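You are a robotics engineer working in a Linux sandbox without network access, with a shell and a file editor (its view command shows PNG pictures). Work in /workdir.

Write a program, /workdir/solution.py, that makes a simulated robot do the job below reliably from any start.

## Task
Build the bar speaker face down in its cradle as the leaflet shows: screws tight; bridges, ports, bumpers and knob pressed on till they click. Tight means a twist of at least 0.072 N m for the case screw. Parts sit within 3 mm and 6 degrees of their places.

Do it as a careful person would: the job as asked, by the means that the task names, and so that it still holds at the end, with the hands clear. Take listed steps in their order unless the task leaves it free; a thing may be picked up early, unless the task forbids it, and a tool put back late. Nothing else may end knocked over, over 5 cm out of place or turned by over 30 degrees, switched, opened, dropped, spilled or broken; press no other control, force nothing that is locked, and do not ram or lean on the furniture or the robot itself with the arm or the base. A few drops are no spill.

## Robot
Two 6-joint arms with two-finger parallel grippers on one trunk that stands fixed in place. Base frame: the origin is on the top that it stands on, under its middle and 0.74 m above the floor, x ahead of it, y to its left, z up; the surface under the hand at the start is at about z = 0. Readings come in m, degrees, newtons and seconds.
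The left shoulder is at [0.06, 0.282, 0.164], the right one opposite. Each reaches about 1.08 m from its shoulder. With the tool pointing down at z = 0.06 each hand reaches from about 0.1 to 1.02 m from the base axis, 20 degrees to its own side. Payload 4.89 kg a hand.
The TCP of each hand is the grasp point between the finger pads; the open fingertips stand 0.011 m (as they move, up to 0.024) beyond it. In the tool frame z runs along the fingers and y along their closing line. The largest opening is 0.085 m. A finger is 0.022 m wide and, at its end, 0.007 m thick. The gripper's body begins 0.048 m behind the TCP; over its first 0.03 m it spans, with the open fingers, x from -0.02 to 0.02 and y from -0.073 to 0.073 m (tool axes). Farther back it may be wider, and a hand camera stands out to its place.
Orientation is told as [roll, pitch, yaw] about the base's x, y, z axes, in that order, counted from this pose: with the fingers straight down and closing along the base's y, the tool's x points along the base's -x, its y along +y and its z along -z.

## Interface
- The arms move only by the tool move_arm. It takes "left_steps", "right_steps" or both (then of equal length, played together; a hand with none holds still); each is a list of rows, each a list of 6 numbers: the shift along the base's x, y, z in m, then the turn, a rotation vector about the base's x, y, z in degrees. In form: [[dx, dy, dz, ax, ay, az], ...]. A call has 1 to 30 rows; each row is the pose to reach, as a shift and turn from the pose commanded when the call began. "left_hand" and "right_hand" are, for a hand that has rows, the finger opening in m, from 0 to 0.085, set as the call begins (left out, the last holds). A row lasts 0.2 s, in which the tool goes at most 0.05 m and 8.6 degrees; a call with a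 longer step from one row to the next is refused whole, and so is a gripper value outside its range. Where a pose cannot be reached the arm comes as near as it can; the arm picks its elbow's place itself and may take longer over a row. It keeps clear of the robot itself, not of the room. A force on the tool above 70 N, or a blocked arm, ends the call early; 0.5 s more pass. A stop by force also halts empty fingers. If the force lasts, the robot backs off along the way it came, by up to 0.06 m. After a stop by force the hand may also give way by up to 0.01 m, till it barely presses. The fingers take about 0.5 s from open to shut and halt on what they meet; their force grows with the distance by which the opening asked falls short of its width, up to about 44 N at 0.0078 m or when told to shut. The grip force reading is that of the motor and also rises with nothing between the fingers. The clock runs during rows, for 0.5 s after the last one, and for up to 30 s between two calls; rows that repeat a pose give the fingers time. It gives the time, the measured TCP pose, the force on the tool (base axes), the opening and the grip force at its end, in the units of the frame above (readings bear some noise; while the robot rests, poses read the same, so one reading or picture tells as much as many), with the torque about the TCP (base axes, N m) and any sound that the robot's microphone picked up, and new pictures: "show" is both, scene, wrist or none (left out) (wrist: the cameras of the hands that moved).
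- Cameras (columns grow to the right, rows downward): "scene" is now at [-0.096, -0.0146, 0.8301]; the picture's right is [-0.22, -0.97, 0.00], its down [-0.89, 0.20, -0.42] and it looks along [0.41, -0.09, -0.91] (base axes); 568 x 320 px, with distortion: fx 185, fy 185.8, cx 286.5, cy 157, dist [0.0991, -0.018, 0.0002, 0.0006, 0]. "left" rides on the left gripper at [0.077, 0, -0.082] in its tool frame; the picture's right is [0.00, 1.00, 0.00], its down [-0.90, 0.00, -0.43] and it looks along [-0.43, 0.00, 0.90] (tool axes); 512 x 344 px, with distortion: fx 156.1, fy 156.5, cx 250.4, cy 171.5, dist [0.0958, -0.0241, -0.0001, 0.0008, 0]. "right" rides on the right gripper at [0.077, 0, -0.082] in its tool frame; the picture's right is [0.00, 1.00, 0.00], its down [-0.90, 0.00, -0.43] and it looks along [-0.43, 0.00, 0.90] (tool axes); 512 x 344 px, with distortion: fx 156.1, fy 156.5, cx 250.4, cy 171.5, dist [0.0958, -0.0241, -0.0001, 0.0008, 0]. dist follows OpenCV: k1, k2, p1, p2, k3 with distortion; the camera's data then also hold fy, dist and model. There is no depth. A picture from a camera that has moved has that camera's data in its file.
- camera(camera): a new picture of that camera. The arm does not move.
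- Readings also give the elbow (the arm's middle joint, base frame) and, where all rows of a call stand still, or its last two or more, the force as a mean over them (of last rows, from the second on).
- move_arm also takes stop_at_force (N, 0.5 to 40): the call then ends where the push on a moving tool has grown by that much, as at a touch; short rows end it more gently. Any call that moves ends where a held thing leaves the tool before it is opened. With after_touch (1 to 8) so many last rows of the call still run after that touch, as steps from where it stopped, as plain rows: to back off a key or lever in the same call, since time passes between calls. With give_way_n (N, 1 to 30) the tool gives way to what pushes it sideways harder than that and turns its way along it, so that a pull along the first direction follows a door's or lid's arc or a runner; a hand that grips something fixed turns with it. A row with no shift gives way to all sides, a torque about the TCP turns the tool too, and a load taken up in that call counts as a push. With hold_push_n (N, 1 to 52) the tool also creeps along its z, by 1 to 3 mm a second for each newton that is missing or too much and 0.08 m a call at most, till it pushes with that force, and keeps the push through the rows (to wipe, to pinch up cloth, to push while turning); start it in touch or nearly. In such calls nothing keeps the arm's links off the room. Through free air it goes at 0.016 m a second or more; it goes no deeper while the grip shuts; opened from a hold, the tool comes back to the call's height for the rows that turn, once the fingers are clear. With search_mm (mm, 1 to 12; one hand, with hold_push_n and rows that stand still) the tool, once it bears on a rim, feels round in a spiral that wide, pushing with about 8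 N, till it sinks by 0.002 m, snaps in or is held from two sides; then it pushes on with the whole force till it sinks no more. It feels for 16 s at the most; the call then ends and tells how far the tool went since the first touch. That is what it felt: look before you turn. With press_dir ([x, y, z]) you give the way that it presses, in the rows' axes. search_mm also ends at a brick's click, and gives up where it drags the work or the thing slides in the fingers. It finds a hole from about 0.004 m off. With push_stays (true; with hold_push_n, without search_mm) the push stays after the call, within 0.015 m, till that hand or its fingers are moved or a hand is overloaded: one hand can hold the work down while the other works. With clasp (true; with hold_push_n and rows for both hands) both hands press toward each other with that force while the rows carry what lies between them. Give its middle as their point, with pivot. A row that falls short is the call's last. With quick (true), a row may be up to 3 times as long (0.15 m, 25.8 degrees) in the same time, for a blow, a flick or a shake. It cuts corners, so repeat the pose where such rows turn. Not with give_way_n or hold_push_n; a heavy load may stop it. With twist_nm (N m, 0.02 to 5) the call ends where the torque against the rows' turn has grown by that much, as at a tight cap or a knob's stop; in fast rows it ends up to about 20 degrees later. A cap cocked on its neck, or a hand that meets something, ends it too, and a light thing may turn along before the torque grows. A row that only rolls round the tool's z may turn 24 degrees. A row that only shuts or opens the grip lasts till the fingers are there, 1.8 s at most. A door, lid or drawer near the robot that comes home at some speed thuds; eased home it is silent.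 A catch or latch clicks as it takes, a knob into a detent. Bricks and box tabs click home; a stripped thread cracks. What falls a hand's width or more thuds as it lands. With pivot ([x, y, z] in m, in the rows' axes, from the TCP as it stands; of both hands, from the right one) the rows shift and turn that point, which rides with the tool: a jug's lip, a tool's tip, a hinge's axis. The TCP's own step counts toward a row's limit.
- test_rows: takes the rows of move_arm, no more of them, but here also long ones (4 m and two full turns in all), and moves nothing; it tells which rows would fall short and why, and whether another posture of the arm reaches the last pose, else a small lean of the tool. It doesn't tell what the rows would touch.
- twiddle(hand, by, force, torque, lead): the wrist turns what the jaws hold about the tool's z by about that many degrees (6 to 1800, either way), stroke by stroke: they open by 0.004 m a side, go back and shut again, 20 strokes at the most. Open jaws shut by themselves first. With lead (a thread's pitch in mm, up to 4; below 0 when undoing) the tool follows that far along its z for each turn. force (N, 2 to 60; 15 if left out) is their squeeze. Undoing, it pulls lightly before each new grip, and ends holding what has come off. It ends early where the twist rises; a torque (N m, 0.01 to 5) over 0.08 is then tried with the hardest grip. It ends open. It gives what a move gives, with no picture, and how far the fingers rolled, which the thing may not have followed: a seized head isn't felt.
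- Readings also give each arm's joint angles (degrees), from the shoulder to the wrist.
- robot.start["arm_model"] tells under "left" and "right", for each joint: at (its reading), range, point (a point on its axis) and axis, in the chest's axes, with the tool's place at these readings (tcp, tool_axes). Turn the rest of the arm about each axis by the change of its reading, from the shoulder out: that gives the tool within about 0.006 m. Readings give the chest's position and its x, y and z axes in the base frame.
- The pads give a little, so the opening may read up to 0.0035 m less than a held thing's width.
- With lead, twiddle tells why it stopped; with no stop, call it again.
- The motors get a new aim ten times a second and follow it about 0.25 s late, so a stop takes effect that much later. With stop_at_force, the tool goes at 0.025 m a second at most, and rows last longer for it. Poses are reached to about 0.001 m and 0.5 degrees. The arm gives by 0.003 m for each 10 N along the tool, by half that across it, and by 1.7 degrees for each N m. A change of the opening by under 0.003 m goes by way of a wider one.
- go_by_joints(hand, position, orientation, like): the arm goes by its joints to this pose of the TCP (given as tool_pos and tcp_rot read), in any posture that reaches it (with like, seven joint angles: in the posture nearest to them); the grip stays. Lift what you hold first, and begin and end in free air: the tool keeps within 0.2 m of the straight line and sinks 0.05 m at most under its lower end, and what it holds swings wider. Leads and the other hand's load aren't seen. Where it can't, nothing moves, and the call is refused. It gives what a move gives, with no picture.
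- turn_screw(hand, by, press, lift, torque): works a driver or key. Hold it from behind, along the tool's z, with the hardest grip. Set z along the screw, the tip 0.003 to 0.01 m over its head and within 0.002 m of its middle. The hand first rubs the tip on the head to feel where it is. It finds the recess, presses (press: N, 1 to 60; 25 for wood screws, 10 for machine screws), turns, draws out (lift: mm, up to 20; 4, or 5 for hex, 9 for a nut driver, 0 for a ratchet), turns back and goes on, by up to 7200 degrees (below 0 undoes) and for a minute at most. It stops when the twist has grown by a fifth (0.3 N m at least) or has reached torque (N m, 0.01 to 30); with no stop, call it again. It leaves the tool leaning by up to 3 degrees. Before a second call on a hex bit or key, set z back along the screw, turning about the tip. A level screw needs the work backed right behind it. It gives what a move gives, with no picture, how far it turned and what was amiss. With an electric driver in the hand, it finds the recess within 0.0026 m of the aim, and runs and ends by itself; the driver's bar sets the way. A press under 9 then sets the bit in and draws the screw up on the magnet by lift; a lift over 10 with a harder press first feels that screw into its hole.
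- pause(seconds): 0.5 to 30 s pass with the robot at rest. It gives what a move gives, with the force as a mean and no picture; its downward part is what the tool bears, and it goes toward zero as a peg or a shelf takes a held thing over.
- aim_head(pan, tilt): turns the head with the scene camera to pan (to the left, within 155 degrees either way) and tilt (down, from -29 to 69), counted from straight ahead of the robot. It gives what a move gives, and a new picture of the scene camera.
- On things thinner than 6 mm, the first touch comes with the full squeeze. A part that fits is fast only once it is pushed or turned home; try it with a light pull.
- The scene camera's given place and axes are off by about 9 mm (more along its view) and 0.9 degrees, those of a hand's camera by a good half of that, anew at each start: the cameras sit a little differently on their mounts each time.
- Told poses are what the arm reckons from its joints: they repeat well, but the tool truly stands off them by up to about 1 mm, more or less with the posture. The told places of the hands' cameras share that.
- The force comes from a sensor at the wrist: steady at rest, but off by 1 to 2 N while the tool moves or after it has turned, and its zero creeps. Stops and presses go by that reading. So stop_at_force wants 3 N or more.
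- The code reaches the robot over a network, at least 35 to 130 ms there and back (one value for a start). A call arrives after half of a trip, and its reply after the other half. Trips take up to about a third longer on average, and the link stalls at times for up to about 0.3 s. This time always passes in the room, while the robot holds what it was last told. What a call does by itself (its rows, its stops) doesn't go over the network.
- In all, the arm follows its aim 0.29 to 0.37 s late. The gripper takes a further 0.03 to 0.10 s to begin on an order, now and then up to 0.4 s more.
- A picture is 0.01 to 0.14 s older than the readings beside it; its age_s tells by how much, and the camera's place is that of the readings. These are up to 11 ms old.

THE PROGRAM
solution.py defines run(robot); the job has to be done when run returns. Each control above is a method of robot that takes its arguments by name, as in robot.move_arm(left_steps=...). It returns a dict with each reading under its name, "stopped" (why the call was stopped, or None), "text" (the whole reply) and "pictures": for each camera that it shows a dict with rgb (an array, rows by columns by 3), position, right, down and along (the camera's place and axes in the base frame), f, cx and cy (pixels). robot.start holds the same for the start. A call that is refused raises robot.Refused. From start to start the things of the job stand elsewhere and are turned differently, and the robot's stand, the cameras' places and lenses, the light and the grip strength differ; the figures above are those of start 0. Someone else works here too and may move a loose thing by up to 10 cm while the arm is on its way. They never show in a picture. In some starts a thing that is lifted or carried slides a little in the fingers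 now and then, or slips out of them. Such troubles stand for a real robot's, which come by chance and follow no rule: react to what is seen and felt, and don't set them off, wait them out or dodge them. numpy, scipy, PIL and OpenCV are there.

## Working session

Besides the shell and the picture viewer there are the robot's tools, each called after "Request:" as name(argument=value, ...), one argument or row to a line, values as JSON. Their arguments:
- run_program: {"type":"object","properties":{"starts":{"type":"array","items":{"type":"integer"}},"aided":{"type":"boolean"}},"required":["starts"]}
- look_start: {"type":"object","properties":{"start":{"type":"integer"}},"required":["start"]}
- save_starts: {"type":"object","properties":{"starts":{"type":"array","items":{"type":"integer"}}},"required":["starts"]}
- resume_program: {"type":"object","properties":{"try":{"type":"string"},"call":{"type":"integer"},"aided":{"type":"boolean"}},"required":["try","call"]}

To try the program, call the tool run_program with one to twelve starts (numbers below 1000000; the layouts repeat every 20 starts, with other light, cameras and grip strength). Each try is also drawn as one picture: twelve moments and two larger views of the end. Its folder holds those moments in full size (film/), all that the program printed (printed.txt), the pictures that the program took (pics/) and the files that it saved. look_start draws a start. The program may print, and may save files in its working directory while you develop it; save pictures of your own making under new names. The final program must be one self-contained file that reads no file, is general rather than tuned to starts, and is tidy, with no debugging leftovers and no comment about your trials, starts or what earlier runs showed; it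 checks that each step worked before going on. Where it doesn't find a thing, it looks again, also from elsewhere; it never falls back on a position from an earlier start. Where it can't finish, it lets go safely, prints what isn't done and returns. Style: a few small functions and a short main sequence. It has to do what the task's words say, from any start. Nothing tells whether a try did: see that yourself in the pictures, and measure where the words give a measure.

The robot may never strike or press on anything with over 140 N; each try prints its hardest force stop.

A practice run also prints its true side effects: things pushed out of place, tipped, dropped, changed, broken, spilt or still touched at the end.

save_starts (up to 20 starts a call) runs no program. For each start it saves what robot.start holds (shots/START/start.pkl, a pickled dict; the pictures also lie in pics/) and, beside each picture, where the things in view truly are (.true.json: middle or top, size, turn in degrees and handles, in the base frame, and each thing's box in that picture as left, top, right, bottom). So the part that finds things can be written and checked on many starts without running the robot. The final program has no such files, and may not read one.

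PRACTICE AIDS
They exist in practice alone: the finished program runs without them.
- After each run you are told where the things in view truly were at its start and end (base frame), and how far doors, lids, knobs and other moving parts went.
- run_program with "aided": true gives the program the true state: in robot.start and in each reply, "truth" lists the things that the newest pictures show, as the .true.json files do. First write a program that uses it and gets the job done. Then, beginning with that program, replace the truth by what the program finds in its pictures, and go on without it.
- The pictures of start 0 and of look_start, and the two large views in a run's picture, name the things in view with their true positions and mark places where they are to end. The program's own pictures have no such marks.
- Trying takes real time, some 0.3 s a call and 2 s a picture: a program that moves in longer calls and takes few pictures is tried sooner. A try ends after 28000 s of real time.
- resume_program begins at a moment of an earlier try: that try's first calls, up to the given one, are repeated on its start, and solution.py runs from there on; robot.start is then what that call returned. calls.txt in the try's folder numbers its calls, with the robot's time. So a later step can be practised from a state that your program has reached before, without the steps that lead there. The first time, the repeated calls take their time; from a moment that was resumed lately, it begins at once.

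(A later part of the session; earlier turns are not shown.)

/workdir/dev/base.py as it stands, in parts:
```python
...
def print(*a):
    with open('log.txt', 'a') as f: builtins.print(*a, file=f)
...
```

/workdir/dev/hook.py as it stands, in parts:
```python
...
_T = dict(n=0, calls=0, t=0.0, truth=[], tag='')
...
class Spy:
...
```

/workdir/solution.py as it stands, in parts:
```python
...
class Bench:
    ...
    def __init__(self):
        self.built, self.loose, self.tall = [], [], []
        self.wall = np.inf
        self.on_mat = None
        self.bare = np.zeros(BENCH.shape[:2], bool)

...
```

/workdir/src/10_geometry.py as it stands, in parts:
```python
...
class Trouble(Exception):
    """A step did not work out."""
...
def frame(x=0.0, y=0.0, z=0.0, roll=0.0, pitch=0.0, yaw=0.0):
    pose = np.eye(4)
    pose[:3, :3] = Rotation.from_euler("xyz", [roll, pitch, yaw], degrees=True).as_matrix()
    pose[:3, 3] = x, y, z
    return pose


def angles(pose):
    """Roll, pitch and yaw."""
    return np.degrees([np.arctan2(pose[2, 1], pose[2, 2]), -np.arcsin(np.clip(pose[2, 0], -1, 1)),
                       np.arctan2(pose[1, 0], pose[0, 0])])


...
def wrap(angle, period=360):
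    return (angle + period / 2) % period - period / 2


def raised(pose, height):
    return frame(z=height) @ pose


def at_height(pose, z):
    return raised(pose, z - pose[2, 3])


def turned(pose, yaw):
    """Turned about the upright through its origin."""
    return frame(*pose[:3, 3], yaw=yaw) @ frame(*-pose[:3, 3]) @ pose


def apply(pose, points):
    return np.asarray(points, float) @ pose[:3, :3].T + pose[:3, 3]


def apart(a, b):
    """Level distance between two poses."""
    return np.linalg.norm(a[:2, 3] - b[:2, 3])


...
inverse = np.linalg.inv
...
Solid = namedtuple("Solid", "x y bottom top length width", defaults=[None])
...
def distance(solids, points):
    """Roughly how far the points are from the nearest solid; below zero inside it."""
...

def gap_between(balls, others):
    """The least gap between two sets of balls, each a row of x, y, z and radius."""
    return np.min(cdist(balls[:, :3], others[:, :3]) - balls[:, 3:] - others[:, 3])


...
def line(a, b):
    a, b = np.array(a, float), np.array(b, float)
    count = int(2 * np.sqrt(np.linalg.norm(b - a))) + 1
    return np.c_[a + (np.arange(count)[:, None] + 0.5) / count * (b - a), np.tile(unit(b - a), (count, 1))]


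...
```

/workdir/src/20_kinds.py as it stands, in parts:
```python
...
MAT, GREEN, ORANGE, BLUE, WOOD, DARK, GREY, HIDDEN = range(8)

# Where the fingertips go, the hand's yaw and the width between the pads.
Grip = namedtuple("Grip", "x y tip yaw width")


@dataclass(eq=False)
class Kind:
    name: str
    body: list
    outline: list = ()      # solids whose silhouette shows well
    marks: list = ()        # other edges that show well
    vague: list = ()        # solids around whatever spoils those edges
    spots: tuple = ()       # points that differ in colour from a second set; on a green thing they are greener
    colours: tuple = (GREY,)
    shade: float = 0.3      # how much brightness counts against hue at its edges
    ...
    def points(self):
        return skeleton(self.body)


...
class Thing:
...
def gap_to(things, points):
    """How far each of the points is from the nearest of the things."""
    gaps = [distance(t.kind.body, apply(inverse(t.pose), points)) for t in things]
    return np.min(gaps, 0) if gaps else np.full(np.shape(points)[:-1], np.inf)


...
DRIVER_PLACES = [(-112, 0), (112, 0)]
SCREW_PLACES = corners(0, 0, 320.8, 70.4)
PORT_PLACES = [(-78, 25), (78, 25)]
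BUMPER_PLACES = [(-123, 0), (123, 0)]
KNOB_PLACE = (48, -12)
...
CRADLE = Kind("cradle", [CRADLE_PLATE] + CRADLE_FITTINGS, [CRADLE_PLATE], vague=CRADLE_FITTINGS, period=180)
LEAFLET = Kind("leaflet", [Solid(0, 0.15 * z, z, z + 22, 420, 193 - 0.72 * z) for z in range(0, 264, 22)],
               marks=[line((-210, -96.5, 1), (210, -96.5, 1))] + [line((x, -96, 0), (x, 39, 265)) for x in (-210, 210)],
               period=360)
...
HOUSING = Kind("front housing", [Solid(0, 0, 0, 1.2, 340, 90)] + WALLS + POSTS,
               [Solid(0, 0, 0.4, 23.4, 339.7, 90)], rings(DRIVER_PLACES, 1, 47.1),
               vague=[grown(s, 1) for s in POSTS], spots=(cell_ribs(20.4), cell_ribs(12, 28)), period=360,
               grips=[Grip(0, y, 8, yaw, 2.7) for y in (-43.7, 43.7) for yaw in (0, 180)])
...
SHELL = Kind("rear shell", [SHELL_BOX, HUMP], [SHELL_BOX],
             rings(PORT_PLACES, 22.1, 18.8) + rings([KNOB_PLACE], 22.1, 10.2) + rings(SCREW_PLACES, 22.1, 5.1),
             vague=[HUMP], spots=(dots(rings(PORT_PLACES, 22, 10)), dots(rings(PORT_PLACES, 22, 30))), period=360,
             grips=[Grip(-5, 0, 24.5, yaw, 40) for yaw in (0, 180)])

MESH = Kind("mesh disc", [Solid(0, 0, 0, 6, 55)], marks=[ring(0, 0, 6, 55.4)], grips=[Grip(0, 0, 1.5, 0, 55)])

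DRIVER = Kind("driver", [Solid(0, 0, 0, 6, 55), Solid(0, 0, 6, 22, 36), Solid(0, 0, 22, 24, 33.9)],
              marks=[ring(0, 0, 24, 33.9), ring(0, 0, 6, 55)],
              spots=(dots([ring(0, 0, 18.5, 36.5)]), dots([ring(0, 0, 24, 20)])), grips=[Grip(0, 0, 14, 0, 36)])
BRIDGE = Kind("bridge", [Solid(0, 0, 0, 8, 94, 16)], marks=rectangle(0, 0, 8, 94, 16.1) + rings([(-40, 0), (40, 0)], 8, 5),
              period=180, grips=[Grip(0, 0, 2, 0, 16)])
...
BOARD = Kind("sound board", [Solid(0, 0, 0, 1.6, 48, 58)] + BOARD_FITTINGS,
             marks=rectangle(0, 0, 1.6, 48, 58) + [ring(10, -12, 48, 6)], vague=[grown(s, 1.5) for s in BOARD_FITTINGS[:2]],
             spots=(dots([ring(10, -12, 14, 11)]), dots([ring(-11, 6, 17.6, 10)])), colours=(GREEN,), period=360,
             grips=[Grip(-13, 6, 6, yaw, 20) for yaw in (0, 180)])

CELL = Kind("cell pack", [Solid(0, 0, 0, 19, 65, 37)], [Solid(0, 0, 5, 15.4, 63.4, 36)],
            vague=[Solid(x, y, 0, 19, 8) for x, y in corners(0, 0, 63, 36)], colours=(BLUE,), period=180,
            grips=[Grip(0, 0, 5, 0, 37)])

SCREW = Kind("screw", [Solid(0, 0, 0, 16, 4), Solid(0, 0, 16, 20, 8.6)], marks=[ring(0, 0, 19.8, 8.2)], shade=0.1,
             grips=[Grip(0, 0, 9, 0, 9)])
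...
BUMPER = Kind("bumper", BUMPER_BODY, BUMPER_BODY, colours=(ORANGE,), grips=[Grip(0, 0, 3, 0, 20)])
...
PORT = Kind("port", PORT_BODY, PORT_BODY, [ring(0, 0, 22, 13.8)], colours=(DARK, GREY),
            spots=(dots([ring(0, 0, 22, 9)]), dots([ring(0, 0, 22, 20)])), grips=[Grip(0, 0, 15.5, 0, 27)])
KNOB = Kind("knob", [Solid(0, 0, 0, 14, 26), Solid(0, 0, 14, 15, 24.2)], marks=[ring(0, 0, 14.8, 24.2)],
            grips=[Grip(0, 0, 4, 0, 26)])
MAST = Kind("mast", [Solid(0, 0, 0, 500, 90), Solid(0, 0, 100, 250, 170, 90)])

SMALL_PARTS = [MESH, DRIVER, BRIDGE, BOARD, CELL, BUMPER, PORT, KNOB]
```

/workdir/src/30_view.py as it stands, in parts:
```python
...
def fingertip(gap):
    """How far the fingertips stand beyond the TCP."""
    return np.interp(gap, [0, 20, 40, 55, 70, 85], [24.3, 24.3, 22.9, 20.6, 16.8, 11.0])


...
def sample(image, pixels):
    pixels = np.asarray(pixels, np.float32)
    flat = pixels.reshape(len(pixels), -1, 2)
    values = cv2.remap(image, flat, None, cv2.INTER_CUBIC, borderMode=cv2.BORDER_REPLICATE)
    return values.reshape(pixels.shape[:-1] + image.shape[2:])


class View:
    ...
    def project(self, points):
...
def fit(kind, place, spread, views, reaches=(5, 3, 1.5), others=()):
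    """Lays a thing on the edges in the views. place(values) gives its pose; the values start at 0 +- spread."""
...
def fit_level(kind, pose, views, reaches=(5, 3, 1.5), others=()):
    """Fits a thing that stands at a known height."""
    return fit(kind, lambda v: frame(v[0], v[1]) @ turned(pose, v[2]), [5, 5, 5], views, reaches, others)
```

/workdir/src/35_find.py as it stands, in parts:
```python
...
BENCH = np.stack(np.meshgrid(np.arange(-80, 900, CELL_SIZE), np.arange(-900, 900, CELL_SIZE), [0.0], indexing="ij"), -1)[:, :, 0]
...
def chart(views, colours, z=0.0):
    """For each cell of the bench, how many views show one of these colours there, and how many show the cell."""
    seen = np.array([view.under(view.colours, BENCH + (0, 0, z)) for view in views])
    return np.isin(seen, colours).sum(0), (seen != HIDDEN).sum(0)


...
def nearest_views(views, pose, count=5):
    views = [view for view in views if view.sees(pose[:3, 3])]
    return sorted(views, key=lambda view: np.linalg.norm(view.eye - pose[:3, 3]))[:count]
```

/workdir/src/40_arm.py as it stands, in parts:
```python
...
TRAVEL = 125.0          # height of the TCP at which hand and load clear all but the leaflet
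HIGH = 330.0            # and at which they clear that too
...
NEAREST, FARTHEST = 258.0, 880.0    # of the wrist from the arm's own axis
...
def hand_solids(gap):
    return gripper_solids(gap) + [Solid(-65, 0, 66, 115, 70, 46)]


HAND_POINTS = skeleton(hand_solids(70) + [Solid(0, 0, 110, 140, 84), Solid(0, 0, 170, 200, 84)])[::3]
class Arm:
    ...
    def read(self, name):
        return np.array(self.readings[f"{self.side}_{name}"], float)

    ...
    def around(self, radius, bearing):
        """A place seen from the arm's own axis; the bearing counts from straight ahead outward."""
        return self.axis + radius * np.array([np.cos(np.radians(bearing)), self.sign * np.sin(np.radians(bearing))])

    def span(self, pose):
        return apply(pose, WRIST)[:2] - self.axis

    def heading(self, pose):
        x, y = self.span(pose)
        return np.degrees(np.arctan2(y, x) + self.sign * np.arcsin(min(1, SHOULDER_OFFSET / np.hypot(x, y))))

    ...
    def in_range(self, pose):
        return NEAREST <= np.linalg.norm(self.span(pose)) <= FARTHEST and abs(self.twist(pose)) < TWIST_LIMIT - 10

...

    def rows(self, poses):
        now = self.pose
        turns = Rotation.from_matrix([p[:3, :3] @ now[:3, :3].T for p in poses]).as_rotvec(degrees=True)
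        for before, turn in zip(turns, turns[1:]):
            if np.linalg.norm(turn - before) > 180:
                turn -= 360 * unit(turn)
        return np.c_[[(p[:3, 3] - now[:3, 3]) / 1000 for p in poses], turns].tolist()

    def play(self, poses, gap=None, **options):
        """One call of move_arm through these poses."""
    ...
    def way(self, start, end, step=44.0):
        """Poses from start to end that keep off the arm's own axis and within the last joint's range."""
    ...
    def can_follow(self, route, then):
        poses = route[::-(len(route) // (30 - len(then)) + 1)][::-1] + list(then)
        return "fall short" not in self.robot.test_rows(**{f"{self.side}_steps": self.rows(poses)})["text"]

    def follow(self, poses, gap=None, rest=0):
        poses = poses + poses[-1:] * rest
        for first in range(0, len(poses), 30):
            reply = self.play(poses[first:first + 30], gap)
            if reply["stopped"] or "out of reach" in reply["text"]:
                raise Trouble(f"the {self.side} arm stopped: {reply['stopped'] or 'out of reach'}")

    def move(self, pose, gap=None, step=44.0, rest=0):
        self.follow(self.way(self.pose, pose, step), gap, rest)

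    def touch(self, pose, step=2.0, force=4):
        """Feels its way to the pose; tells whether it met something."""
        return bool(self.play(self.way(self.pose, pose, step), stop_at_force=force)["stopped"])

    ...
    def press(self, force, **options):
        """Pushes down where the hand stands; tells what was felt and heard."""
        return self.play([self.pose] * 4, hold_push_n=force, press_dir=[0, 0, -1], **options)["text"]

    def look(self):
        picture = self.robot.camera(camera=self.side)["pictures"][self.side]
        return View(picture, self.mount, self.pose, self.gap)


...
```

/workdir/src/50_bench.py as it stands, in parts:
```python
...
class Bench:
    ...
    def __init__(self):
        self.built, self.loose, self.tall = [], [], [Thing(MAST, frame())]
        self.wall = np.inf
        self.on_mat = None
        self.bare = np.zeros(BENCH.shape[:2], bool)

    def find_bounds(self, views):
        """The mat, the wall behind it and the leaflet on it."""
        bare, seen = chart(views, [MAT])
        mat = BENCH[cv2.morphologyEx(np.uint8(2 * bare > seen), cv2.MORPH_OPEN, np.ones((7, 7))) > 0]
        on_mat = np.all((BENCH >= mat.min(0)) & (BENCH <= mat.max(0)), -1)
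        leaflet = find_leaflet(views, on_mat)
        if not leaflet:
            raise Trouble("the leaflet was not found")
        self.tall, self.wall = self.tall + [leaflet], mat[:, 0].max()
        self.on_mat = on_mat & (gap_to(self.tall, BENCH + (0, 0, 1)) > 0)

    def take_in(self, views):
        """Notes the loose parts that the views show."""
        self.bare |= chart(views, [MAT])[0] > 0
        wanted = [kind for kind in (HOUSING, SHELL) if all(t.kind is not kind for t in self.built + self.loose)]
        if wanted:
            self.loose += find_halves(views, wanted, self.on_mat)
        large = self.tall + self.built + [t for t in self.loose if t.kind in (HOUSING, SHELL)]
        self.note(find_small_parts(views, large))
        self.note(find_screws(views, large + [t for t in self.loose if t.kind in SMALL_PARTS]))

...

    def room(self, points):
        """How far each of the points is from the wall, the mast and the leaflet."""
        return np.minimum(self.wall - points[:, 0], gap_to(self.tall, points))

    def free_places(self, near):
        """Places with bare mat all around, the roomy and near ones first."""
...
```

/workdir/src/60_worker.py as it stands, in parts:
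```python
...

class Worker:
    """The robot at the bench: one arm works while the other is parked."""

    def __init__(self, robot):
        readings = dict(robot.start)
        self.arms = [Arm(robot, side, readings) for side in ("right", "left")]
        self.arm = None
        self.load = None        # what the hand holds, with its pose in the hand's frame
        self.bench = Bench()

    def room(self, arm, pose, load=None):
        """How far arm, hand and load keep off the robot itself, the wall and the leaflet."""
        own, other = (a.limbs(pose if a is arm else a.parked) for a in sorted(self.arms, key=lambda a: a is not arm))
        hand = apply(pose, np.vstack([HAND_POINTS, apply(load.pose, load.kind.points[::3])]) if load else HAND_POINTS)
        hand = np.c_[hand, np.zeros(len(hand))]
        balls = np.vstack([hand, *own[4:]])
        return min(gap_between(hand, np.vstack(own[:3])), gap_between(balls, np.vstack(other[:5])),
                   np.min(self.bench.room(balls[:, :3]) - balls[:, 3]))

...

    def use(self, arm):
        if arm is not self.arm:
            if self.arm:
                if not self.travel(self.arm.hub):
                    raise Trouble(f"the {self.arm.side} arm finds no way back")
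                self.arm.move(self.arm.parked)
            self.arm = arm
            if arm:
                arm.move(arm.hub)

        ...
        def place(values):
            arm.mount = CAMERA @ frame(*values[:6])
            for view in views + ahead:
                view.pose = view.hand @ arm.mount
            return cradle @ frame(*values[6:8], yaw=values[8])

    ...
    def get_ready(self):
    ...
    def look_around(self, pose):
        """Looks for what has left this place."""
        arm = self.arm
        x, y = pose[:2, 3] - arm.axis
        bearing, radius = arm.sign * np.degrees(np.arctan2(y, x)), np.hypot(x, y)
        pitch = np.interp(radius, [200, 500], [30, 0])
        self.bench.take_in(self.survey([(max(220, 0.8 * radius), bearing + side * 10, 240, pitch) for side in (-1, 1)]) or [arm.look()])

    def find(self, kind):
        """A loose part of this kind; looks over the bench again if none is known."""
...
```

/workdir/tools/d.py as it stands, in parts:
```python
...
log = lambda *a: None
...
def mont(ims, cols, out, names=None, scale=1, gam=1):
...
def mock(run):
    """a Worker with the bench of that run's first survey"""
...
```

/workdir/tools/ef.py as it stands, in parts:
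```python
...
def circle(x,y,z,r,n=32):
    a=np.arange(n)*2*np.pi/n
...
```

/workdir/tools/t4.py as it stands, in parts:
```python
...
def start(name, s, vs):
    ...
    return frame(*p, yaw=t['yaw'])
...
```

View /workdir/v/a.png

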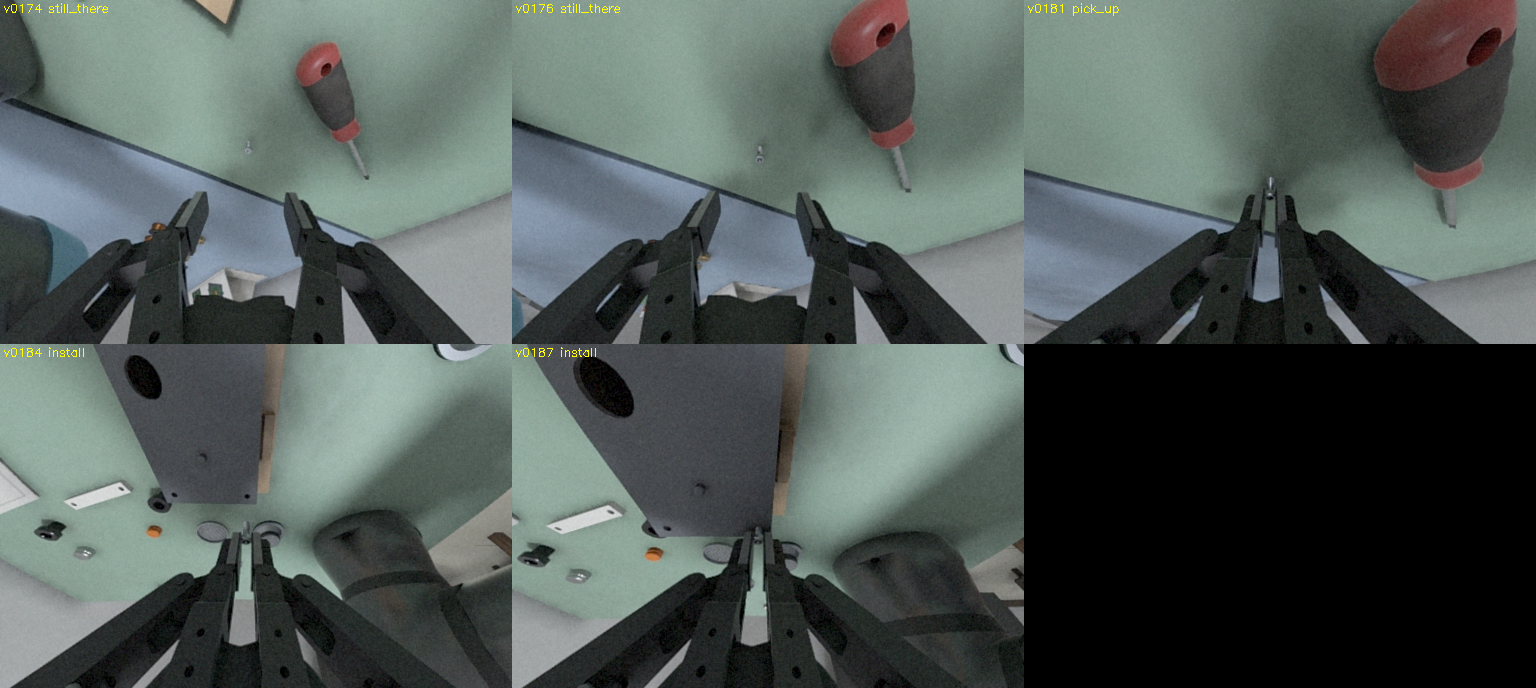

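```bash
cd /workdir && python - <<'E'
import re
p='src/20_kinds.py'; s=open(p).read()
s=re.sub(r'MAST = Kind.*\n','MAST = [Solid(-5, 0, 0, 85, 96), Solid(-20, 0, 85, 105, 190, 58), Solid(-30, 0, 100, 800, 100, 60)]\n',s)
s=s.replace("SMALL_PARTS = [","HALVES = [HOUSING, SHELL]\nSMALL_PARTS = [")
s=s.replace("grips=[Grip(0, 0, 1.5, 0, 55)]","grips=[Grip(0, 0, 2, 0, 55)]")
s=s.replace('''# Where the fingertips go, the hand's yaw and the width between the pads.
Grip = namedtuple("Grip", "x y tip yaw width")''','''# Where the fingertips go, the hand's yaw, the width between the pads, and whether the part can be built in from it.
Grip = namedtuple("Grip", "x y tip yaw width final", defaults=[True])''')
s=s.replace("grips=[Grip(-13, 6, 6, yaw, 20) for yaw in (0, 180)])","grips=[Grip(-13, 6, 6, yaw, 20) for yaw in (0, 180)] + [Grip(10, -12, 24, yaw, 6, False) for yaw in range(0, 360, 20)])")
s=s.replace("grips=[Grip(0, 0, 5, 0, 37)])","grips=[Grip(0, 0, 5, 0, 37), Grip(0, 0, 4, 90, 65, False)])")
open(p,'w').write(s)

p='src/50_bench.py'; s=open(p).read()
s=s.replace("[], [], [Thing(MAST, frame())]","[], [], []").replace("self.tall + [leaflet]","[leaflet]").replace("the wall, the mast and the leaflet","the wall and the leaflet")
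s=s.replace("(HOUSING, SHELL)","HALVES")
open(p,'w').write(s)

p='src/40_arm.py'; s=open(p).read()
s=s.replace('''    def rows(self''','''    def bulk(self, pose):
        """Balls on the hand and the wrist."""
        return np.vstack([balls(apply(pose, HAND_POINTS)), *self.limbs(pose)[4:]])

    def rows(self''')
open(p,'w').write(s)

p='src/10_geometry.py'; s=open(p).read()
s=s.replace('''def gap_between(balls, others):
    """The least gap between two sets of balls, each a row of x, y, z and radius."""
    return np.min(cdist(balls[:, :3], others[:, :3]) - balls[:, 3:] - others[:, 3])
''','''def balls(points):
    """Balls are rows of x, y, z and radius."""
    return np.c_[points, np.zeros(len(points))]


def gap_between(a, b):
    """The least gap between two sets of balls."""
    return np.min(cdist(a[:, :3], b[:, :3]) - a[:, 3:] - b[:, 3])
''')
open(p,'w').write(s)

p='src/60_worker.py'; s=open(p).read()
a=s.index('    def room(self'); b=s.index('    def use(self')
s=s[:a]+'''    def gap_to_robot(self, arm, pose, bulk):
        """How far these balls keep off the mast, the arm's own shoulder and the parked arm."""
        limbs = [link for a in self.arms for link in (a.limbs(pose)[:3] if a is arm else a.limbs(a.parked)[:5])]
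        return min(gap_between(bulk, np.vstack(limbs)), np.min(distance(MAST, bulk[:, :3]) - bulk[:, 3]))

    def has_room(self, arm, pose, load=None):
        """The robot keeps clear of itself, but it knows neither the room nor its load."""
        bulk = arm.bulk(pose)
        if load and load.kind in HALVES:
            part = balls(apply(pose @ load.pose, load.kind.points[::2]))
            if min(self.gap_to_robot(arm, pose, part), self.bench.room(part[:, :3]).min()) < 5:
                return False
        return np.min(self.bench.room(bulk[:, :3]) - bulk[:, 3]) > 10

    def routes(self, arm, start, goal, load):
        """The ways with room to the goal: straight, along a lane in front of the leaflet, or high over everything."""
        ways = [(TRAVEL, [])]
        for cradle, ahead in itertools.product(self.bench.built[:1], (0, 40, 80)):
            x, y = cradle.pose[:2, 3] + (ahead, 0)
            turn = [(x, y, start), (x, y, goal)]
            ways += [(TRAVEL, turn), (TRAVEL, [(x + 40, start[1, 3], start)] + turn)]
        for height, places in ways + [(HIGH, []), (HIGH, [(*arm.hub[:2, 3], pose) for pose in (start, goal)])]:
            up, over = (at_height(pose, max(pose[2, 3], height)) for pose in (start, goal))
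            stops = [start, up, *(frame(x, y, height, *angles(pose)) for x, y, pose in places), over, goal]
            route = [pose for a, b in zip(stops, stops[1:]) for pose in arm.way(a, b)]
            if all(pose[2, 3] < TRAVEL - 1 or self.has_room(arm, pose, load) for pose in route):
                yield route

    def travel(self, goal, gap=None, then=()):
        """Goes to the goal if it and the poses after it can be reached; tells whether it did."""
        arm = self.arm
        if all(arm.in_range(pose) and self.has_room(arm, pose, self.load) for pose in [goal, *then]):
            for route in self.routes(arm, arm.pose, goal, self.load):
                if arm.can_follow(route, then):
                    arm.follow(route, gap, rest=1)
                    return True
        return False

    def rise(self):
        self.arm.move(at_height(self.arm.pose, max(TRAVEL, self.arm.pose[2, 3])))

'''+s[b:]
s=s.replace('''        self.load = None        # what the hand holds, with its pose in the hand's frame
''','''        self.load = None
''')
s=s.replace('''class Worker:''','''@dataclass
class Load:
    kind: Kind
    pose: np.ndarray        # in the hand's frame
    width: float
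    origin: np.ndarray      # where it was picked up


class Worker:''')
open(p,'w').write(s)
E
sed -i 's/\*self.limbs(pose)\[4:\]\])/self.limbs(pose)[4, 4:], *self.limbs(pose)[5:]])/' src/40_arm.py
cat > src/70_handling.py <<'E'
# ---------------------------------------------------------------- picking up and setting down

SPARE, RELEASE = 14.0, 4.0      # how much wider than a part the fingers open to take it and to let it go
HOVER = 45.0

Hold = namedtuple("Hold", "cost arm width hand turn final")


def hand_on(grip, lean):
    """The hand's pose in the part's frame; a leaning hand grips with the lower corners of its pads."""
    corner = np.sign(lean)
    return frame(grip.x, grip.y, grip.tip, yaw=grip.yaw) @ frame(2 * corner, pitch=lean) @ frame(-11 * corner, 0, fingertip(grip.width))


def crowding(worker, arm, pose, gap, obstacles):
    """A cost for coming close to other things, to the robot itself and to the ends of the arm's range."""
    clearance = distance(hand_solids(gap), apply(inverse(pose), obstacles)).min(initial=99)
    cramp = max(0, 35 - min(worker.gap_to_robot(arm, p, arm.bulk(p)) for p in (pose, raised(pose, 70))))
    strain = abs(arm.twist(pose)) / 90 + np.linalg.norm(arm.span(pose)) / 150
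    return 2 * max(0, 5 - clearance) + 50 * (clearance < 1) + cramp ** 2 / 40 + strain


def holds_for(worker, thing, targets):
    """The ways to grip a part; from a final one it can be set on one of the targets."""
    kind, obstacles = thing.kind, worker.bench.obstacles(thing.pose)
    for arm, grip, lean in itertools.product(worker.arms, kind.grips, [0] if kind in HALVES else [0, 20, 32, 45, -18]):
        hand = hand_on(grip, lean)
        final = grip.final and (lean == 0 or kind is SCREW) and any(suits(worker, arm, t @ hand) for t in targets)
        for turn in range(0, 360, kind.period or 15):
            pose = turned(thing.pose, turn) @ hand
            if arm.in_range(pose) and worker.has_room(arm, pose):
                cost = crowding(worker, arm, pose, grip.width + SPARE, obstacles) + abs(lean) / 5 + 20 * (not final)
                yield Hold(cost, arm, grip.width, hand, turn, final)


def suits(worker, arm, pose):
    return arm.in_range(pose) and worker.has_room(arm, pose) and worker.gap_to_robot(arm, pose, arm.bulk(pose)) > 20


def approach(worker, thing, targets):
    """Brings a hand over the part; gives the hold that it is set for."""
    holds = list(holds_for(worker, thing, targets))
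    while holds:
        hold = min(holds, key=lambda h: h.cost + 2 * (h.arm is not worker.arm))
        holds = [h for h in holds if h.arm is not hold.arm or h.hand is not hold.hand or abs(wrap(h.turn - hold.turn)) > 20]
        pose, load = turned(thing.pose, hold.turn) @ hold.hand, Thing(thing.kind, inverse(hold.hand))
        if thing.kind not in HALVES or any(any(worker.routes(hold.arm, pose, t @ hold.hand, load)) for t in targets):
            worker.use(hold.arm)
            above = at_height(pose @ frame(z=70), max(TRAVEL, pose[2, 3] + HOVER))
            if worker.travel(above, min(85, hold.width + 50), then=[raised(pose, HOVER), pose, at_height(pose, TRAVEL)]):
                thing.pose = turned(thing.pose, hold.turn)
                log("hold", thing.kind.name, thing.pose[:2, 3].round(), hold.arm.side, "cost %.1f" % hold.cost, angles(pose)[1:].round(), hold.final)
                return hold
    worker.bench.loose.sort(key=lambda t: t is thing)
    raise Trouble(f"the {thing.kind.name} is out of reach")


def look_again(worker, thing):
    """Notes the exact place of a part; if it has gone, looks around for it."""
    view = worker.arm.look()
    worker.bench.bare |= chart([view], [MAT])[0] > 0
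    found = fit_level(thing.kind, thing.pose, [view])
    log("seen", thing.kind.name, found.values, "sup %.2f" % found.support, found.count)
    if found.support < (0.4 if thing.kind is SCREW else 0.55) or apart(found.pose, thing.pose) > 7:
        worker.bench.loose.remove(thing)
        worker.look_around(thing.pose)
        raise Trouble(f"the {thing.kind.name} is not where it was")
    thing.pose = found.pose


def is_holding(arm, width):
    return max(0.75 * width - 1, width - 4.5) < arm.gap < width + 1.5


def pick_up(worker, thing, targets):
    """Grips a part; tells whether it can go to one of the targets in this hold."""
    _, arm, width, hand, _, final = approach(worker, thing, targets)
    look_again(worker, thing)
    arm.move(raised(thing.pose @ hand, HOVER), rest=1)
    look_again(worker, thing)
    arm.grip(width + SPARE)
    if arm.touch(raised(thing.pose @ hand, 6), 4.5) or arm.touch(thing.pose @ hand, 3):
        if arm.pose[2, 3] > (thing.pose @ hand)[2, 3] + 2:
            raise Trouble(f"the fingers met something on the way to the {thing.kind.name}")
    arm.grip(width - 9)
    log("gripped", arm.gap, arm.read("grasp_force"))
    if not is_holding(arm, width):
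        arm.grip(width + SPARE)
        raise Trouble(f"the {thing.kind.name} was missed")
    x, _, z = (inverse(arm.pose) @ thing.pose @ hand)[:3, 3]
    worker.load = Load(thing.kind, frame(x, 0, z) @ inverse(hand), width, thing.pose)
    worker.bench.loose.remove(thing)
    worker.bench.bare |= gap_to([thing], BENCH + (0, 0, 1)) < 16
    log("in hand", in_hand(worker.load, arm.look()))
    return final


def in_hand(load, view):
    pads = frame(z=5 - fingertip(load.width))
    found = fit(load.kind, lambda v: view.hand @ pads @ frame(v[0], v[1], v[2], 0, v[3], v[4]) @ inverse(pads) @ load.pose, [2, 1, 2, 4, 1], [view])
    return found.values.round(1), round(found.support, 2), found.count


def carry(worker, targets):
    """Brings the load over the handiest of the targets; gives that one, or None if there is no way."""
    arm, hand, obstacles = worker.arm, inverse(worker.load.pose), worker.bench.obstacles(targets[0])
    for target in sorted(targets, key=lambda t: crowding(worker, arm, t @ hand, worker.load.width + RELEASE, obstacles)):
        if worker.travel(raised(target @ hand, HOVER), then=[target @ hand]):
            return target
    return None


def let_go(worker):
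    arm, load = worker.arm, worker.load
    pose = arm.pose @ load.pose
    arm.grip(load.width + RELEASE)
    worker.load = None
    arm.move(raised(arm.pose, HOVER), step=20)
    return frame(*pose[:3, 3], yaw=angles(pose)[2])


def set_aside(worker):
    """Sets the load on a free place where an upright hand can grip it; a long part goes back where it lay."""
    arm, load, cradle = worker.arm, worker.load, worker.bench.built[0].pose
    choices = [[load.origin]] if load.kind in HALVES else (
        [frame(*place, yaw=yaw) for yaw in range(0, 360, 45)] for place in worker.bench.free_places(np.r_[arm.around(400, -30), 0])
        if np.linalg.norm(place[:2] - arm.axis) > NEAREST + 40 and place[0] < cradle[0, 3] + 140)
    for targets in choices:
        target = carry(worker, targets)
        if target is not None:
            if not arm.touch(raised(target @ inverse(load.pose), 5), 4.5):
                arm.touch(raised(target @ inverse(load.pose), -4), 1.5)
            worker.bench.loose.insert(0, Thing(load.kind, at_height(let_go(worker), 0)))
            log("set aside", target[:2, 3])
            return
    raise Trouble(f"there is no free place for the {load.kind.name}")


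def recover(worker):
    """Frees the hand after a trouble, and looks for a part that has slipped out of it."""
    if worker.load and not is_holding(worker.arm, worker.load.width):
        log("LOST", worker.load.kind.name, worker.arm.pose[:3, 3], worker.arm.gap)
        worker.arm.grip(worker.load.width)
        worker.load = None
        worker.rise()
        worker.look_around(worker.arm.pose)
    elif worker.load:
        set_aside(worker)
    worker.rise()


E
cat > src/80_build.py <<'E'
# ---------------------------------------------------------------- building

# Where a part sits on its host, the point of it that the fingertips press on, and whether it clicks.
Seat = namedtuple("Seat", "kind host place z top clicks", defaults=[False])

STEPS = [
    Seat(HOUSING, CRADLE, (0, 0), 12, (-30, 0, 2.5)),
    *(Seat(MESH, HOUSING, place, 2.5, (0, 0, 6)) for place in DRIVER_PLACES),
    *(Seat(DRIVER, HOUSING, place, 8.5, (0, 0, 24)) for place in DRIVER_PLACES),
    *(Seat(BRIDGE, HOUSING, place, 33, (0, 0, 8), True) for place in DRIVER_PLACES),
    Seat(BOARD, HOUSING, (38, 0), 9, (-13, 6, 17.6)),
    Seat(CELL, HOUSING, (-30, 0), 2.5, (0, 0, 19)),
    Seat(SHELL, HOUSING, (0, 0), 23.4, (-5, 0, 38)),
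    *(Seat(SCREW, SHELL, place, 11.5, (0, 0, 20)) for place in SCREW_PLACES),
    *(Seat(BUMPER, SHELL, place, 22.3, (0, 0, 12), True) for place in BUMPER_PLACES),
    *(Seat(PORT, SHELL, place, 8.3, (0, 0, 22), True) for place in PORT_PLACES),
    Seat(KNOB, SHELL, KNOB_PLACE, 24.3, (0, 0, 15), True),
]

SEATED = 2.0            # how far above its place a part may feel
SCREW_DROP = 4.0        # a screw is let go this far above its thread, before the fingers reach the shell
SCREW_LEAD, HEAD_HEIGHT = 0.7, 4.0
TIGHT = 0.072           # N m


def bring(worker, seat, host):
    """Fetches a part and holds it over its seat; gives the pose that it is to have there."""
    step = 45 if seat.kind in (SCREW, BUMPER, PORT, KNOB) else seat.kind.period or 180
    yaws = (0, 180) if seat.kind is HOUSING else range(0, 360, step)
    targets = [host.pose @ frame(*seat.place, seat.z, yaw=yaw) for yaw in yaws]
    while not pick_up(worker, worker.find(seat.kind), targets[:1] if seat.kind is HOUSING else targets):
        set_aside(worker)
    target = carry(worker, targets[:1] if seat.kind is HOUSING else targets)
    if target is None:
        raise Trouble(f"the {seat.kind.name} cannot be brought to its seat")
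    view = worker.arm.look()
    log("at seat", in_hand(worker.load, view), worker.arm.gap, angles(view.hand)[2].round())
    if seat.kind not in HALVES:
        others = [Thing(seat.kind, view.hand @ worker.load.pose)] + [t for t in worker.bench.built if t is not host]
        found = fit_level(host.kind, host.pose, [view], others=others)
        log("host", found.values, float(found.support), found.count)
        if found.support > 0.6:
            target, host.pose = found.pose @ inverse(host.pose) @ target, found.pose
    return target


def lower(worker, seat, target):
    """Feels the load into its seat."""
    arm, clicks = worker.arm, worker.arm.clicks
    goal = raised(target @ inverse(worker.load.pose), SCREW_DROP * (seat.kind is SCREW))

    def is_in():
        return arm.clicks > clicks or arm.pose[2, 3] < goal[2, 3] + SEATED

    if not arm.touch(raised(goal, 38 if seat.kind in HALVES else 18), 4.5):
        arm.touch(raised(goal, 0 if seat.kind is SCREW else -5))
    log("touch", (arm.pose - goal)[:3, 3], arm.clicks - clicks)
    for options in ({}, {"search_mm": 4}):
        if not is_in():
            text = arm.press(12, **options)
            log("press", options, (arm.pose - goal)[:3, 3], arm.clicks - clicks, text.split("\n")[-1][:150])
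    if not is_holding(arm, worker.load.width) or not is_in():
        raise Trouble(f"the {seat.kind.name} did not go in")
    if seat.kind is MESH:
        arm.move(raised(arm.pose, 4.5), rest=1)     # any lower, the opening fingers would wedge between the walls


def feel(arm, point):
    """Shuts the fingers and feels for the top of something at this point; tells how much higher it is."""
    pose = frame(*point, yaw=angles(arm.pose)[2]) @ frame(z=fingertip(0))
    arm.move(at_height(pose, max(arm.pose[2, 3], pose[2, 3] + 15)))
    arm.grip(0)
    if not arm.touch(raised(pose, 6), 4.5):
        arm.touch(raised(pose, -4))
    return arm.pose[2, 3] - pose[2, 3]


def press_home(arm, seat, target, clicks):
    """Presses on a part that was let go; tells whether it sits in its place."""
    height = feel(arm, apply(target, seat.top))
    level = arm.pose[2, 3] - height
    for force in (15, 30, 48):
        if height > -3 and (arm.clicks == clicks if seat.clicks else height > SEATED and force < 20):
            arm.press(force)
            height = arm.pose[2, 3] - level
            log("pressed", force, height)
    log("top", height, arm.clicks - clicks)
    arm.move(raised(arm.pose, 20))
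    return arm.clicks > clicks if seat.clicks else -3 < height < SEATED + 0.5


def install(worker, seat):
    host = next(t for t in worker.bench.built if t.kind is seat.host)
    target = bring(worker, seat, host)
    clicks = worker.arm.clicks
    lower(worker, seat, target)
    pose = let_go(worker)
    if seat.kind is SCREW:
        stand_over(worker, target)
    if not press_home(worker.arm, seat, target, clicks):
        worker.bench.loose.insert(0, Thing(seat.kind, pose))
        raise Trouble(f"the {seat.kind.name} does not sit in its place")
    worker.bench.built.append(Thing(seat.kind, target))


def stand_over(worker, screw):
    """Brings an upright hand over a screw, wound back as far as there is room; gives the yaws of its stroke."""
    spot = frame(*screw[:3, 3] + (0, 0, 35))
    arms = sorted(worker.arms, key=lambda arm: arm is not worker.arm)
    for (first, last), arm in itertools.product([(152, -152), (152, -40), (40, -152), (96, -96), (60, -60)], arms):
        yaws = arm.heading(spot) + np.linspace(first, last, int((first - last) / 23.5) + 2)
        arc = [turned(spot, yaw) for yaw in yaws]
        if all(suits(worker, arm, pose) for pose in arc):
            worker.use(arm)
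            if worker.travel(raised(arc[0], 30), then=arc):
                return yaws
    raise Trouble("there is no room to turn the screw")


def tighten(worker, seat):
    """Turns a screw down with the fingertips until its twist tells that it is tight."""
    shell = next(t for t in worker.bench.built if t.kind is seat.host)
    yaws = stand_over(worker, shell.pose @ frame(*seat.place, seat.z))
    arm = worker.arm
    arm.grip(16)
    arm.touch(raised(arm.pose, -20), 4.5)
    arm.touch(raised(arm.pose, -14))
    hole = np.r_[apply(shell.pose, (*seat.place, 0))[:2], arm.pose[2, 3] - fingertip(16)]
    arc = [frame(*hole + (0, 0, fingertip(9) + 0.9), yaw=yaw) for yaw in yaws]
    log("tighten", arm.side, yaws[0] - yaws[-1], hole[2] - shell.pose[2, 3])
    arm.move(arc[0])
    for _ in range(int(7.5 * 360 / (yaws[0] - yaws[-1])) + 1):
        arm.follow(arc[:1] + arc, 0)
        arm.follow(arc[-1:] + arc[::-1], 16)
    log(probe_torque(arm, arc))
    twist = arm.twiddle(0.09)
    arm.move(raised(arm.pose, 14))
    height = feel(arm, hole + (0, 0, HEAD_HEIGHT))
    log("twist", twist, "head", height)
    if twist < TIGHT or abs(height) > 1.2:
        raise Trouble("the screw is not tight")


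E
cat > src/90_main.py <<'E'
# ---------------------------------------------------------------- the job

def insist(worker, step, seat, attempts=7):
    """Does a step, starting it afresh after each trouble."""
    for left in reversed(range(attempts)):
        try:
            log("=====", step.__name__, seat.kind.name)
            if left < attempts - 1:
                recover(worker)
            return step(worker, seat)
        except Trouble as trouble:
            log("TROUBLE", trouble)
            if not left:
                raise


def withdraw(worker):
    """Sets down what the hand still holds and parks the arm."""
    try:
        if worker.arm:
            recover(worker)
        worker.use(None)
    except Trouble as trouble:
        print(f"The hand is not clear: {trouble}")


def run(robot):
    worker, steps = Worker(robot), list(STEPS)
    try:
        worker.get_ready()
        while steps:
            insist(worker, install, steps[0])
            if steps[0].kind is SCREW:
                insist(worker, tighten, steps[0], 2)
            steps.pop(0)
        print("The speaker is built.")
    except (Trouble, robot.Refused) as trouble:
        print(f"Stopped because {trouble}. Not done: {', '.join(seat.kind.name for seat in steps)}.")
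    withdraw(worker)
E
python - <<'E'
p='/workdir/src/40_arm.py'; s=open(p).read()
s=s.replace('''    def look(self):''','''    def twiddle(self, torque):
        """Turns what is between the fingers clockwise; tells the twist that it came to."""
        reply = self.robot.twiddle(hand=self.side, by=360, force=15, torque=torque, lead=SCREW_LEAD)
        self.readings.update(reply)
        log(reply["text"].split("\\n")[-3:])
        slip = re.search(r"at about ([\\d.]+) N m", reply["text"])
        return torque if "rose to the torque" in reply["text"] else float(slip[1]) if slip else 0.0

    def look(self):''')
open(p,'w').write(s)
E
cat > dev/e12.py <<'E'

_run = run
def probe_torque(arm, arc):
    if _T.get('probed'): return ''
    _T['probed'] = True
    out = []
    for gap, thrs in ((16, (0.03, 0.05)), (0, (0.05, 0.07, 0.09, 0.11, 0.13, 0.16))):
        arm.move(arc[0]); arm.grip(gap); arm.grip(gap)
        for thr in thrs:
            p = arm.pose
            r = arm.play([turned(p, -4 * k) for k in range(1, 9)], twist_nm=thr)
            out.append((gap, thr, bool(r['stopped']), int(wrap(angles(p)[2] - angles(arm.pose)[2]))))
        g = arm.read('grasp_force'); arm.grip(16)
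    arm.move(arc[0])
    return 'PROBE', g, out
def run(robot):
    try: _run(Spy(robot))
    except Exception: log('CRASH', traceback.format_exc())
E
./build.sh dev/e12.py
cd tools; cat > t17.py <<'E'
"""best holds for every part of all layouts"""
from d import *
import json
class R: start = {}
K = dict(housing=HOUSING, disc=MESH, driver=DRIVER, bridge=BRIDGE, board=BOARD, pack=CELL, shell=SHELL, screw=SCREW, bumper=BUMPER, port=PORT, knob=KNOB)
for run in ['012_start2','012_start5','012_start6','012_start7','011_start4','012_start0']:
    w = mock(run); c = w.bench.built[0].pose; w.bench.built += [Thing(HOUSING, c @ frame(z=12))]
    out=[]
    for t in w.bench.loose:
        for seat in [s for s in STEPS if s.kind is t.kind][::1 if t.kind is not SCREW else 2]:
            z = {CRADLE: 0, HOUSING: 12, SHELL: 35.4}[seat.host]
            step = 45 if seat.kind in (SCREW, BUMPER, PORT, KNOB) else seat.kind.period or 180
            tg = [c @ frame(*seat.place, seat.z + z, yaw=y) for y in range(0, 360, step)]
            t0=time.time(); hs = sorted(holds_for(w, t, tg), key=lambda h: h.cost); dt=time.time()-t0
            if t.kind in HALVES: hs = [h for h in hs if any(any(w.routes(h.arm, t.pose @ h.hand, g @ h.hand, Thing(t.kind, inverse(h.hand)))) for g in tg)]
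            if not hs: out.append('%s %s NONE' % (t.kind.name, t.pose[:2,3].round())); continue
            h = hs[0]
            if h.cost > 9 or t.kind in HALVES: out.append('%s %s %s %.0f lean %d%s' % (t.kind.name, t.pose[:2,3].round(), h.arm.side[0], h.cost, angles(h.hand)[1].round(), '' if h.final else ' via'))
    print(run, c[:2,3].round(), '%.1fs' % dt, '; '.join(dict.fromkeys(out)))
E
python t17.py
```

```text
1395 solution.py
012_start2 [ 239. -130.] 0.0s screw [ 184. -405.] r 12 lean 45; screw [ 144. -411.] r 46 lean 45; port [ 69. 200.] r 10 lean 0; driver [  85. -122.] r 22 lean 0 via; port [182. 391.] l 31 lean 45 via; bridge [627. 149.] NONE; bumper [254. 307.] r 25 lean 0 via; knob [245. 380.] l 26 lean 20 via; mesh disc [ 90. 296.] r 28 lean 0 via; front housing [ 382. -150.] r 3 lean 0; rear shell [ 382. -445.] r 2 lean 0
012_start5 [290. -30.] 0.0s port [311. 428.] l 26 lean -18 via; port [236. 415.] l 29 lean 32 via; bumper [221. 359.] r 26 lean 0; cell pack [96. 45.] l 30 lean 0; front housing [439. -38.] r 4 lean 0; rear shell [ 472. -305.] r 3 lean 0
012_start6 [ 239. -130.] 0.0s bridge [111.  31.] l 16 lean 0; mesh disc [543. 130.] l 28 lean -18 via; mesh disc [  72. -101.] r 24 lean 0 via; front housing [ 415. -144.] r 4 lean 0; rear shell [ 343. -432.] r 2 lean 0
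012_start7 [289. 120.] 0.0s screw [ 168. -346.] l 9 lean -18; screw [162. 399.] l 18 lean 45; driver [218. 399.] l 29 lean 32 via; bumper [209. 510.] l 29 lean 32 via; mesh disc [294. 505.] l 26 lean 20 via; front housing [450.  78.] l 4 lean 0; rear shell [ 370. -170.] r 3 lean 0
011_start4 [290.  70.] 0.0s screw [ 29. 367.] r 128 lean -18; port [291. 531.] l 26 lean -18 via; bridge [497. 321.] r 33 lean 32 via; mesh disc [223. 580.] l 26 lean 20 via; front housing [422.  13.] l 4 lean 0; rear shell [ 460. -244.] r 3 lean 0
012_start0 [291. -80.] 0.0s driver [120.  16.] l 11 lean 0; cell pack [462. 121.] l 27 lean -18 via; front housing [ 427. -100.] r 4 lean 0; rear shell [ 425. -387.] r 3 lean 0
```

```bash
cd /workdir/tools; cat > t18.py <<'E'
from d import *
def plot(w, t, S=2):
    R=130; im=np.zeros((2*R*S,2*R*S,3),np.uint8); c=t.pose[:2,3]
    g=np.stack(np.meshgrid(c[0]+R-np.arange(2*R*S)/S, c[1]+R-np.arange(2*R*S)/S,[0.],indexing='ij'),-1)[:,:,0]
    v=nearest_views(w.views,t.pose,1)[0]; im=np.clip(sample(v.rgb,v.project(g)),0,255).astype(np.uint8).copy()
    px=lambda p:(int((c[1]+R-p[1])*S),int((c[0]+R-p[0])*S))
    for p in w.bench.obstacles(t.pose): cv2.circle(im,px(p),1,(255,0,0),-1)
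    for p in apply(w.bench.tall[0].pose, LEAFLET.points): cv2.circle(im,px(p),1,(0,0,255),-1)
    cv2.line(im,px((w.bench.wall,-999)),px((w.bench.wall,999)),(0,0,255))
    return im
ims=[]
for run,kind,xy in [('012_start2',BRIDGE,(627,149)),('012_start6',MESH,(543,130)),('011_start4',BRIDGE,(497,321)),('012_start0',CELL,(462,121))]:
    w=mock(run); t=min(w.bench.loose,key=lambda t:apart(t.pose,frame(*xy))); ims.append(plot(w,t))
    ob=w.bench.obstacles(t.pose); arm=w.arms[1]; res=[]
    for lean in (0,20,32,45,-18):
        for turn in range(0,360,kind.period or 45):
            g=kind.grips[0]; p=turned(t.pose,turn)@hand_on(g,lean); b=arm.bulk(p)
            if lean==0 or kind is BRIDGE: res.append((lean,int(angles(p)[2]),int(np.min(w.bench.wall-b[:,0]-b[:,3])),int(np.min(gap_to(w.bench.tall,b[:,:3])-b[:,3])),round(float(distance(hand_solids(g.width+SPARE),apply(inverse(p),ob)).min()),1)))
    print(run,res)
mont(ims,4,'a',None,0.7)
E
python t18.py
```

```text
012_start2 [(0, 48, -1, -9, 7.0), (0, -131, -18, 22, 7.0), (20, 48, -35, 13, 7.0), (20, -131, 1, -19, 7.0), (32, 48, -69, 34, 7.0), (32, -131, 19, -10, 7.0), (45, 48, -101, 49, 5.9), (45, -131, 27, -10, 7.0), (-18, 48, 8, -20, 7.0), (-18, -131, -37, 32, 7.0)]
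012_start6 [(0, 147, 52, -9, 7.0), (0, -167, 46, -10, 7.0), (0, -122, 76, -1, 7.0), (0, -77, 76, 7, 7.0), (0, -32, 94, -7, 7.0), (0, 12, 104, -9, 7.0), (0, 57, 78, -1, 7.0), (0, 102, 76, -9, 7.0)]
011_start4 [(0, 19, 198, 1, 7.0), (0, -160, 141, 1, 7.0), (20, 19, 120, 0, 7.0), (20, -160, 169, 7, 7.0), (32, 19, 71, 1, 7.0), (32, -160, 196, 12, 7.0), (45, 19, 25, 1, 7.0), (45, -160, 221, 12, 7.0), (-18, 19, 213, 7, 7.0), (-18, -160, 113, 0, 7.0)]
012_start0 [(0, 100, 209, 6, 7.0), (0, -79, 209, 6, 7.0)]
```

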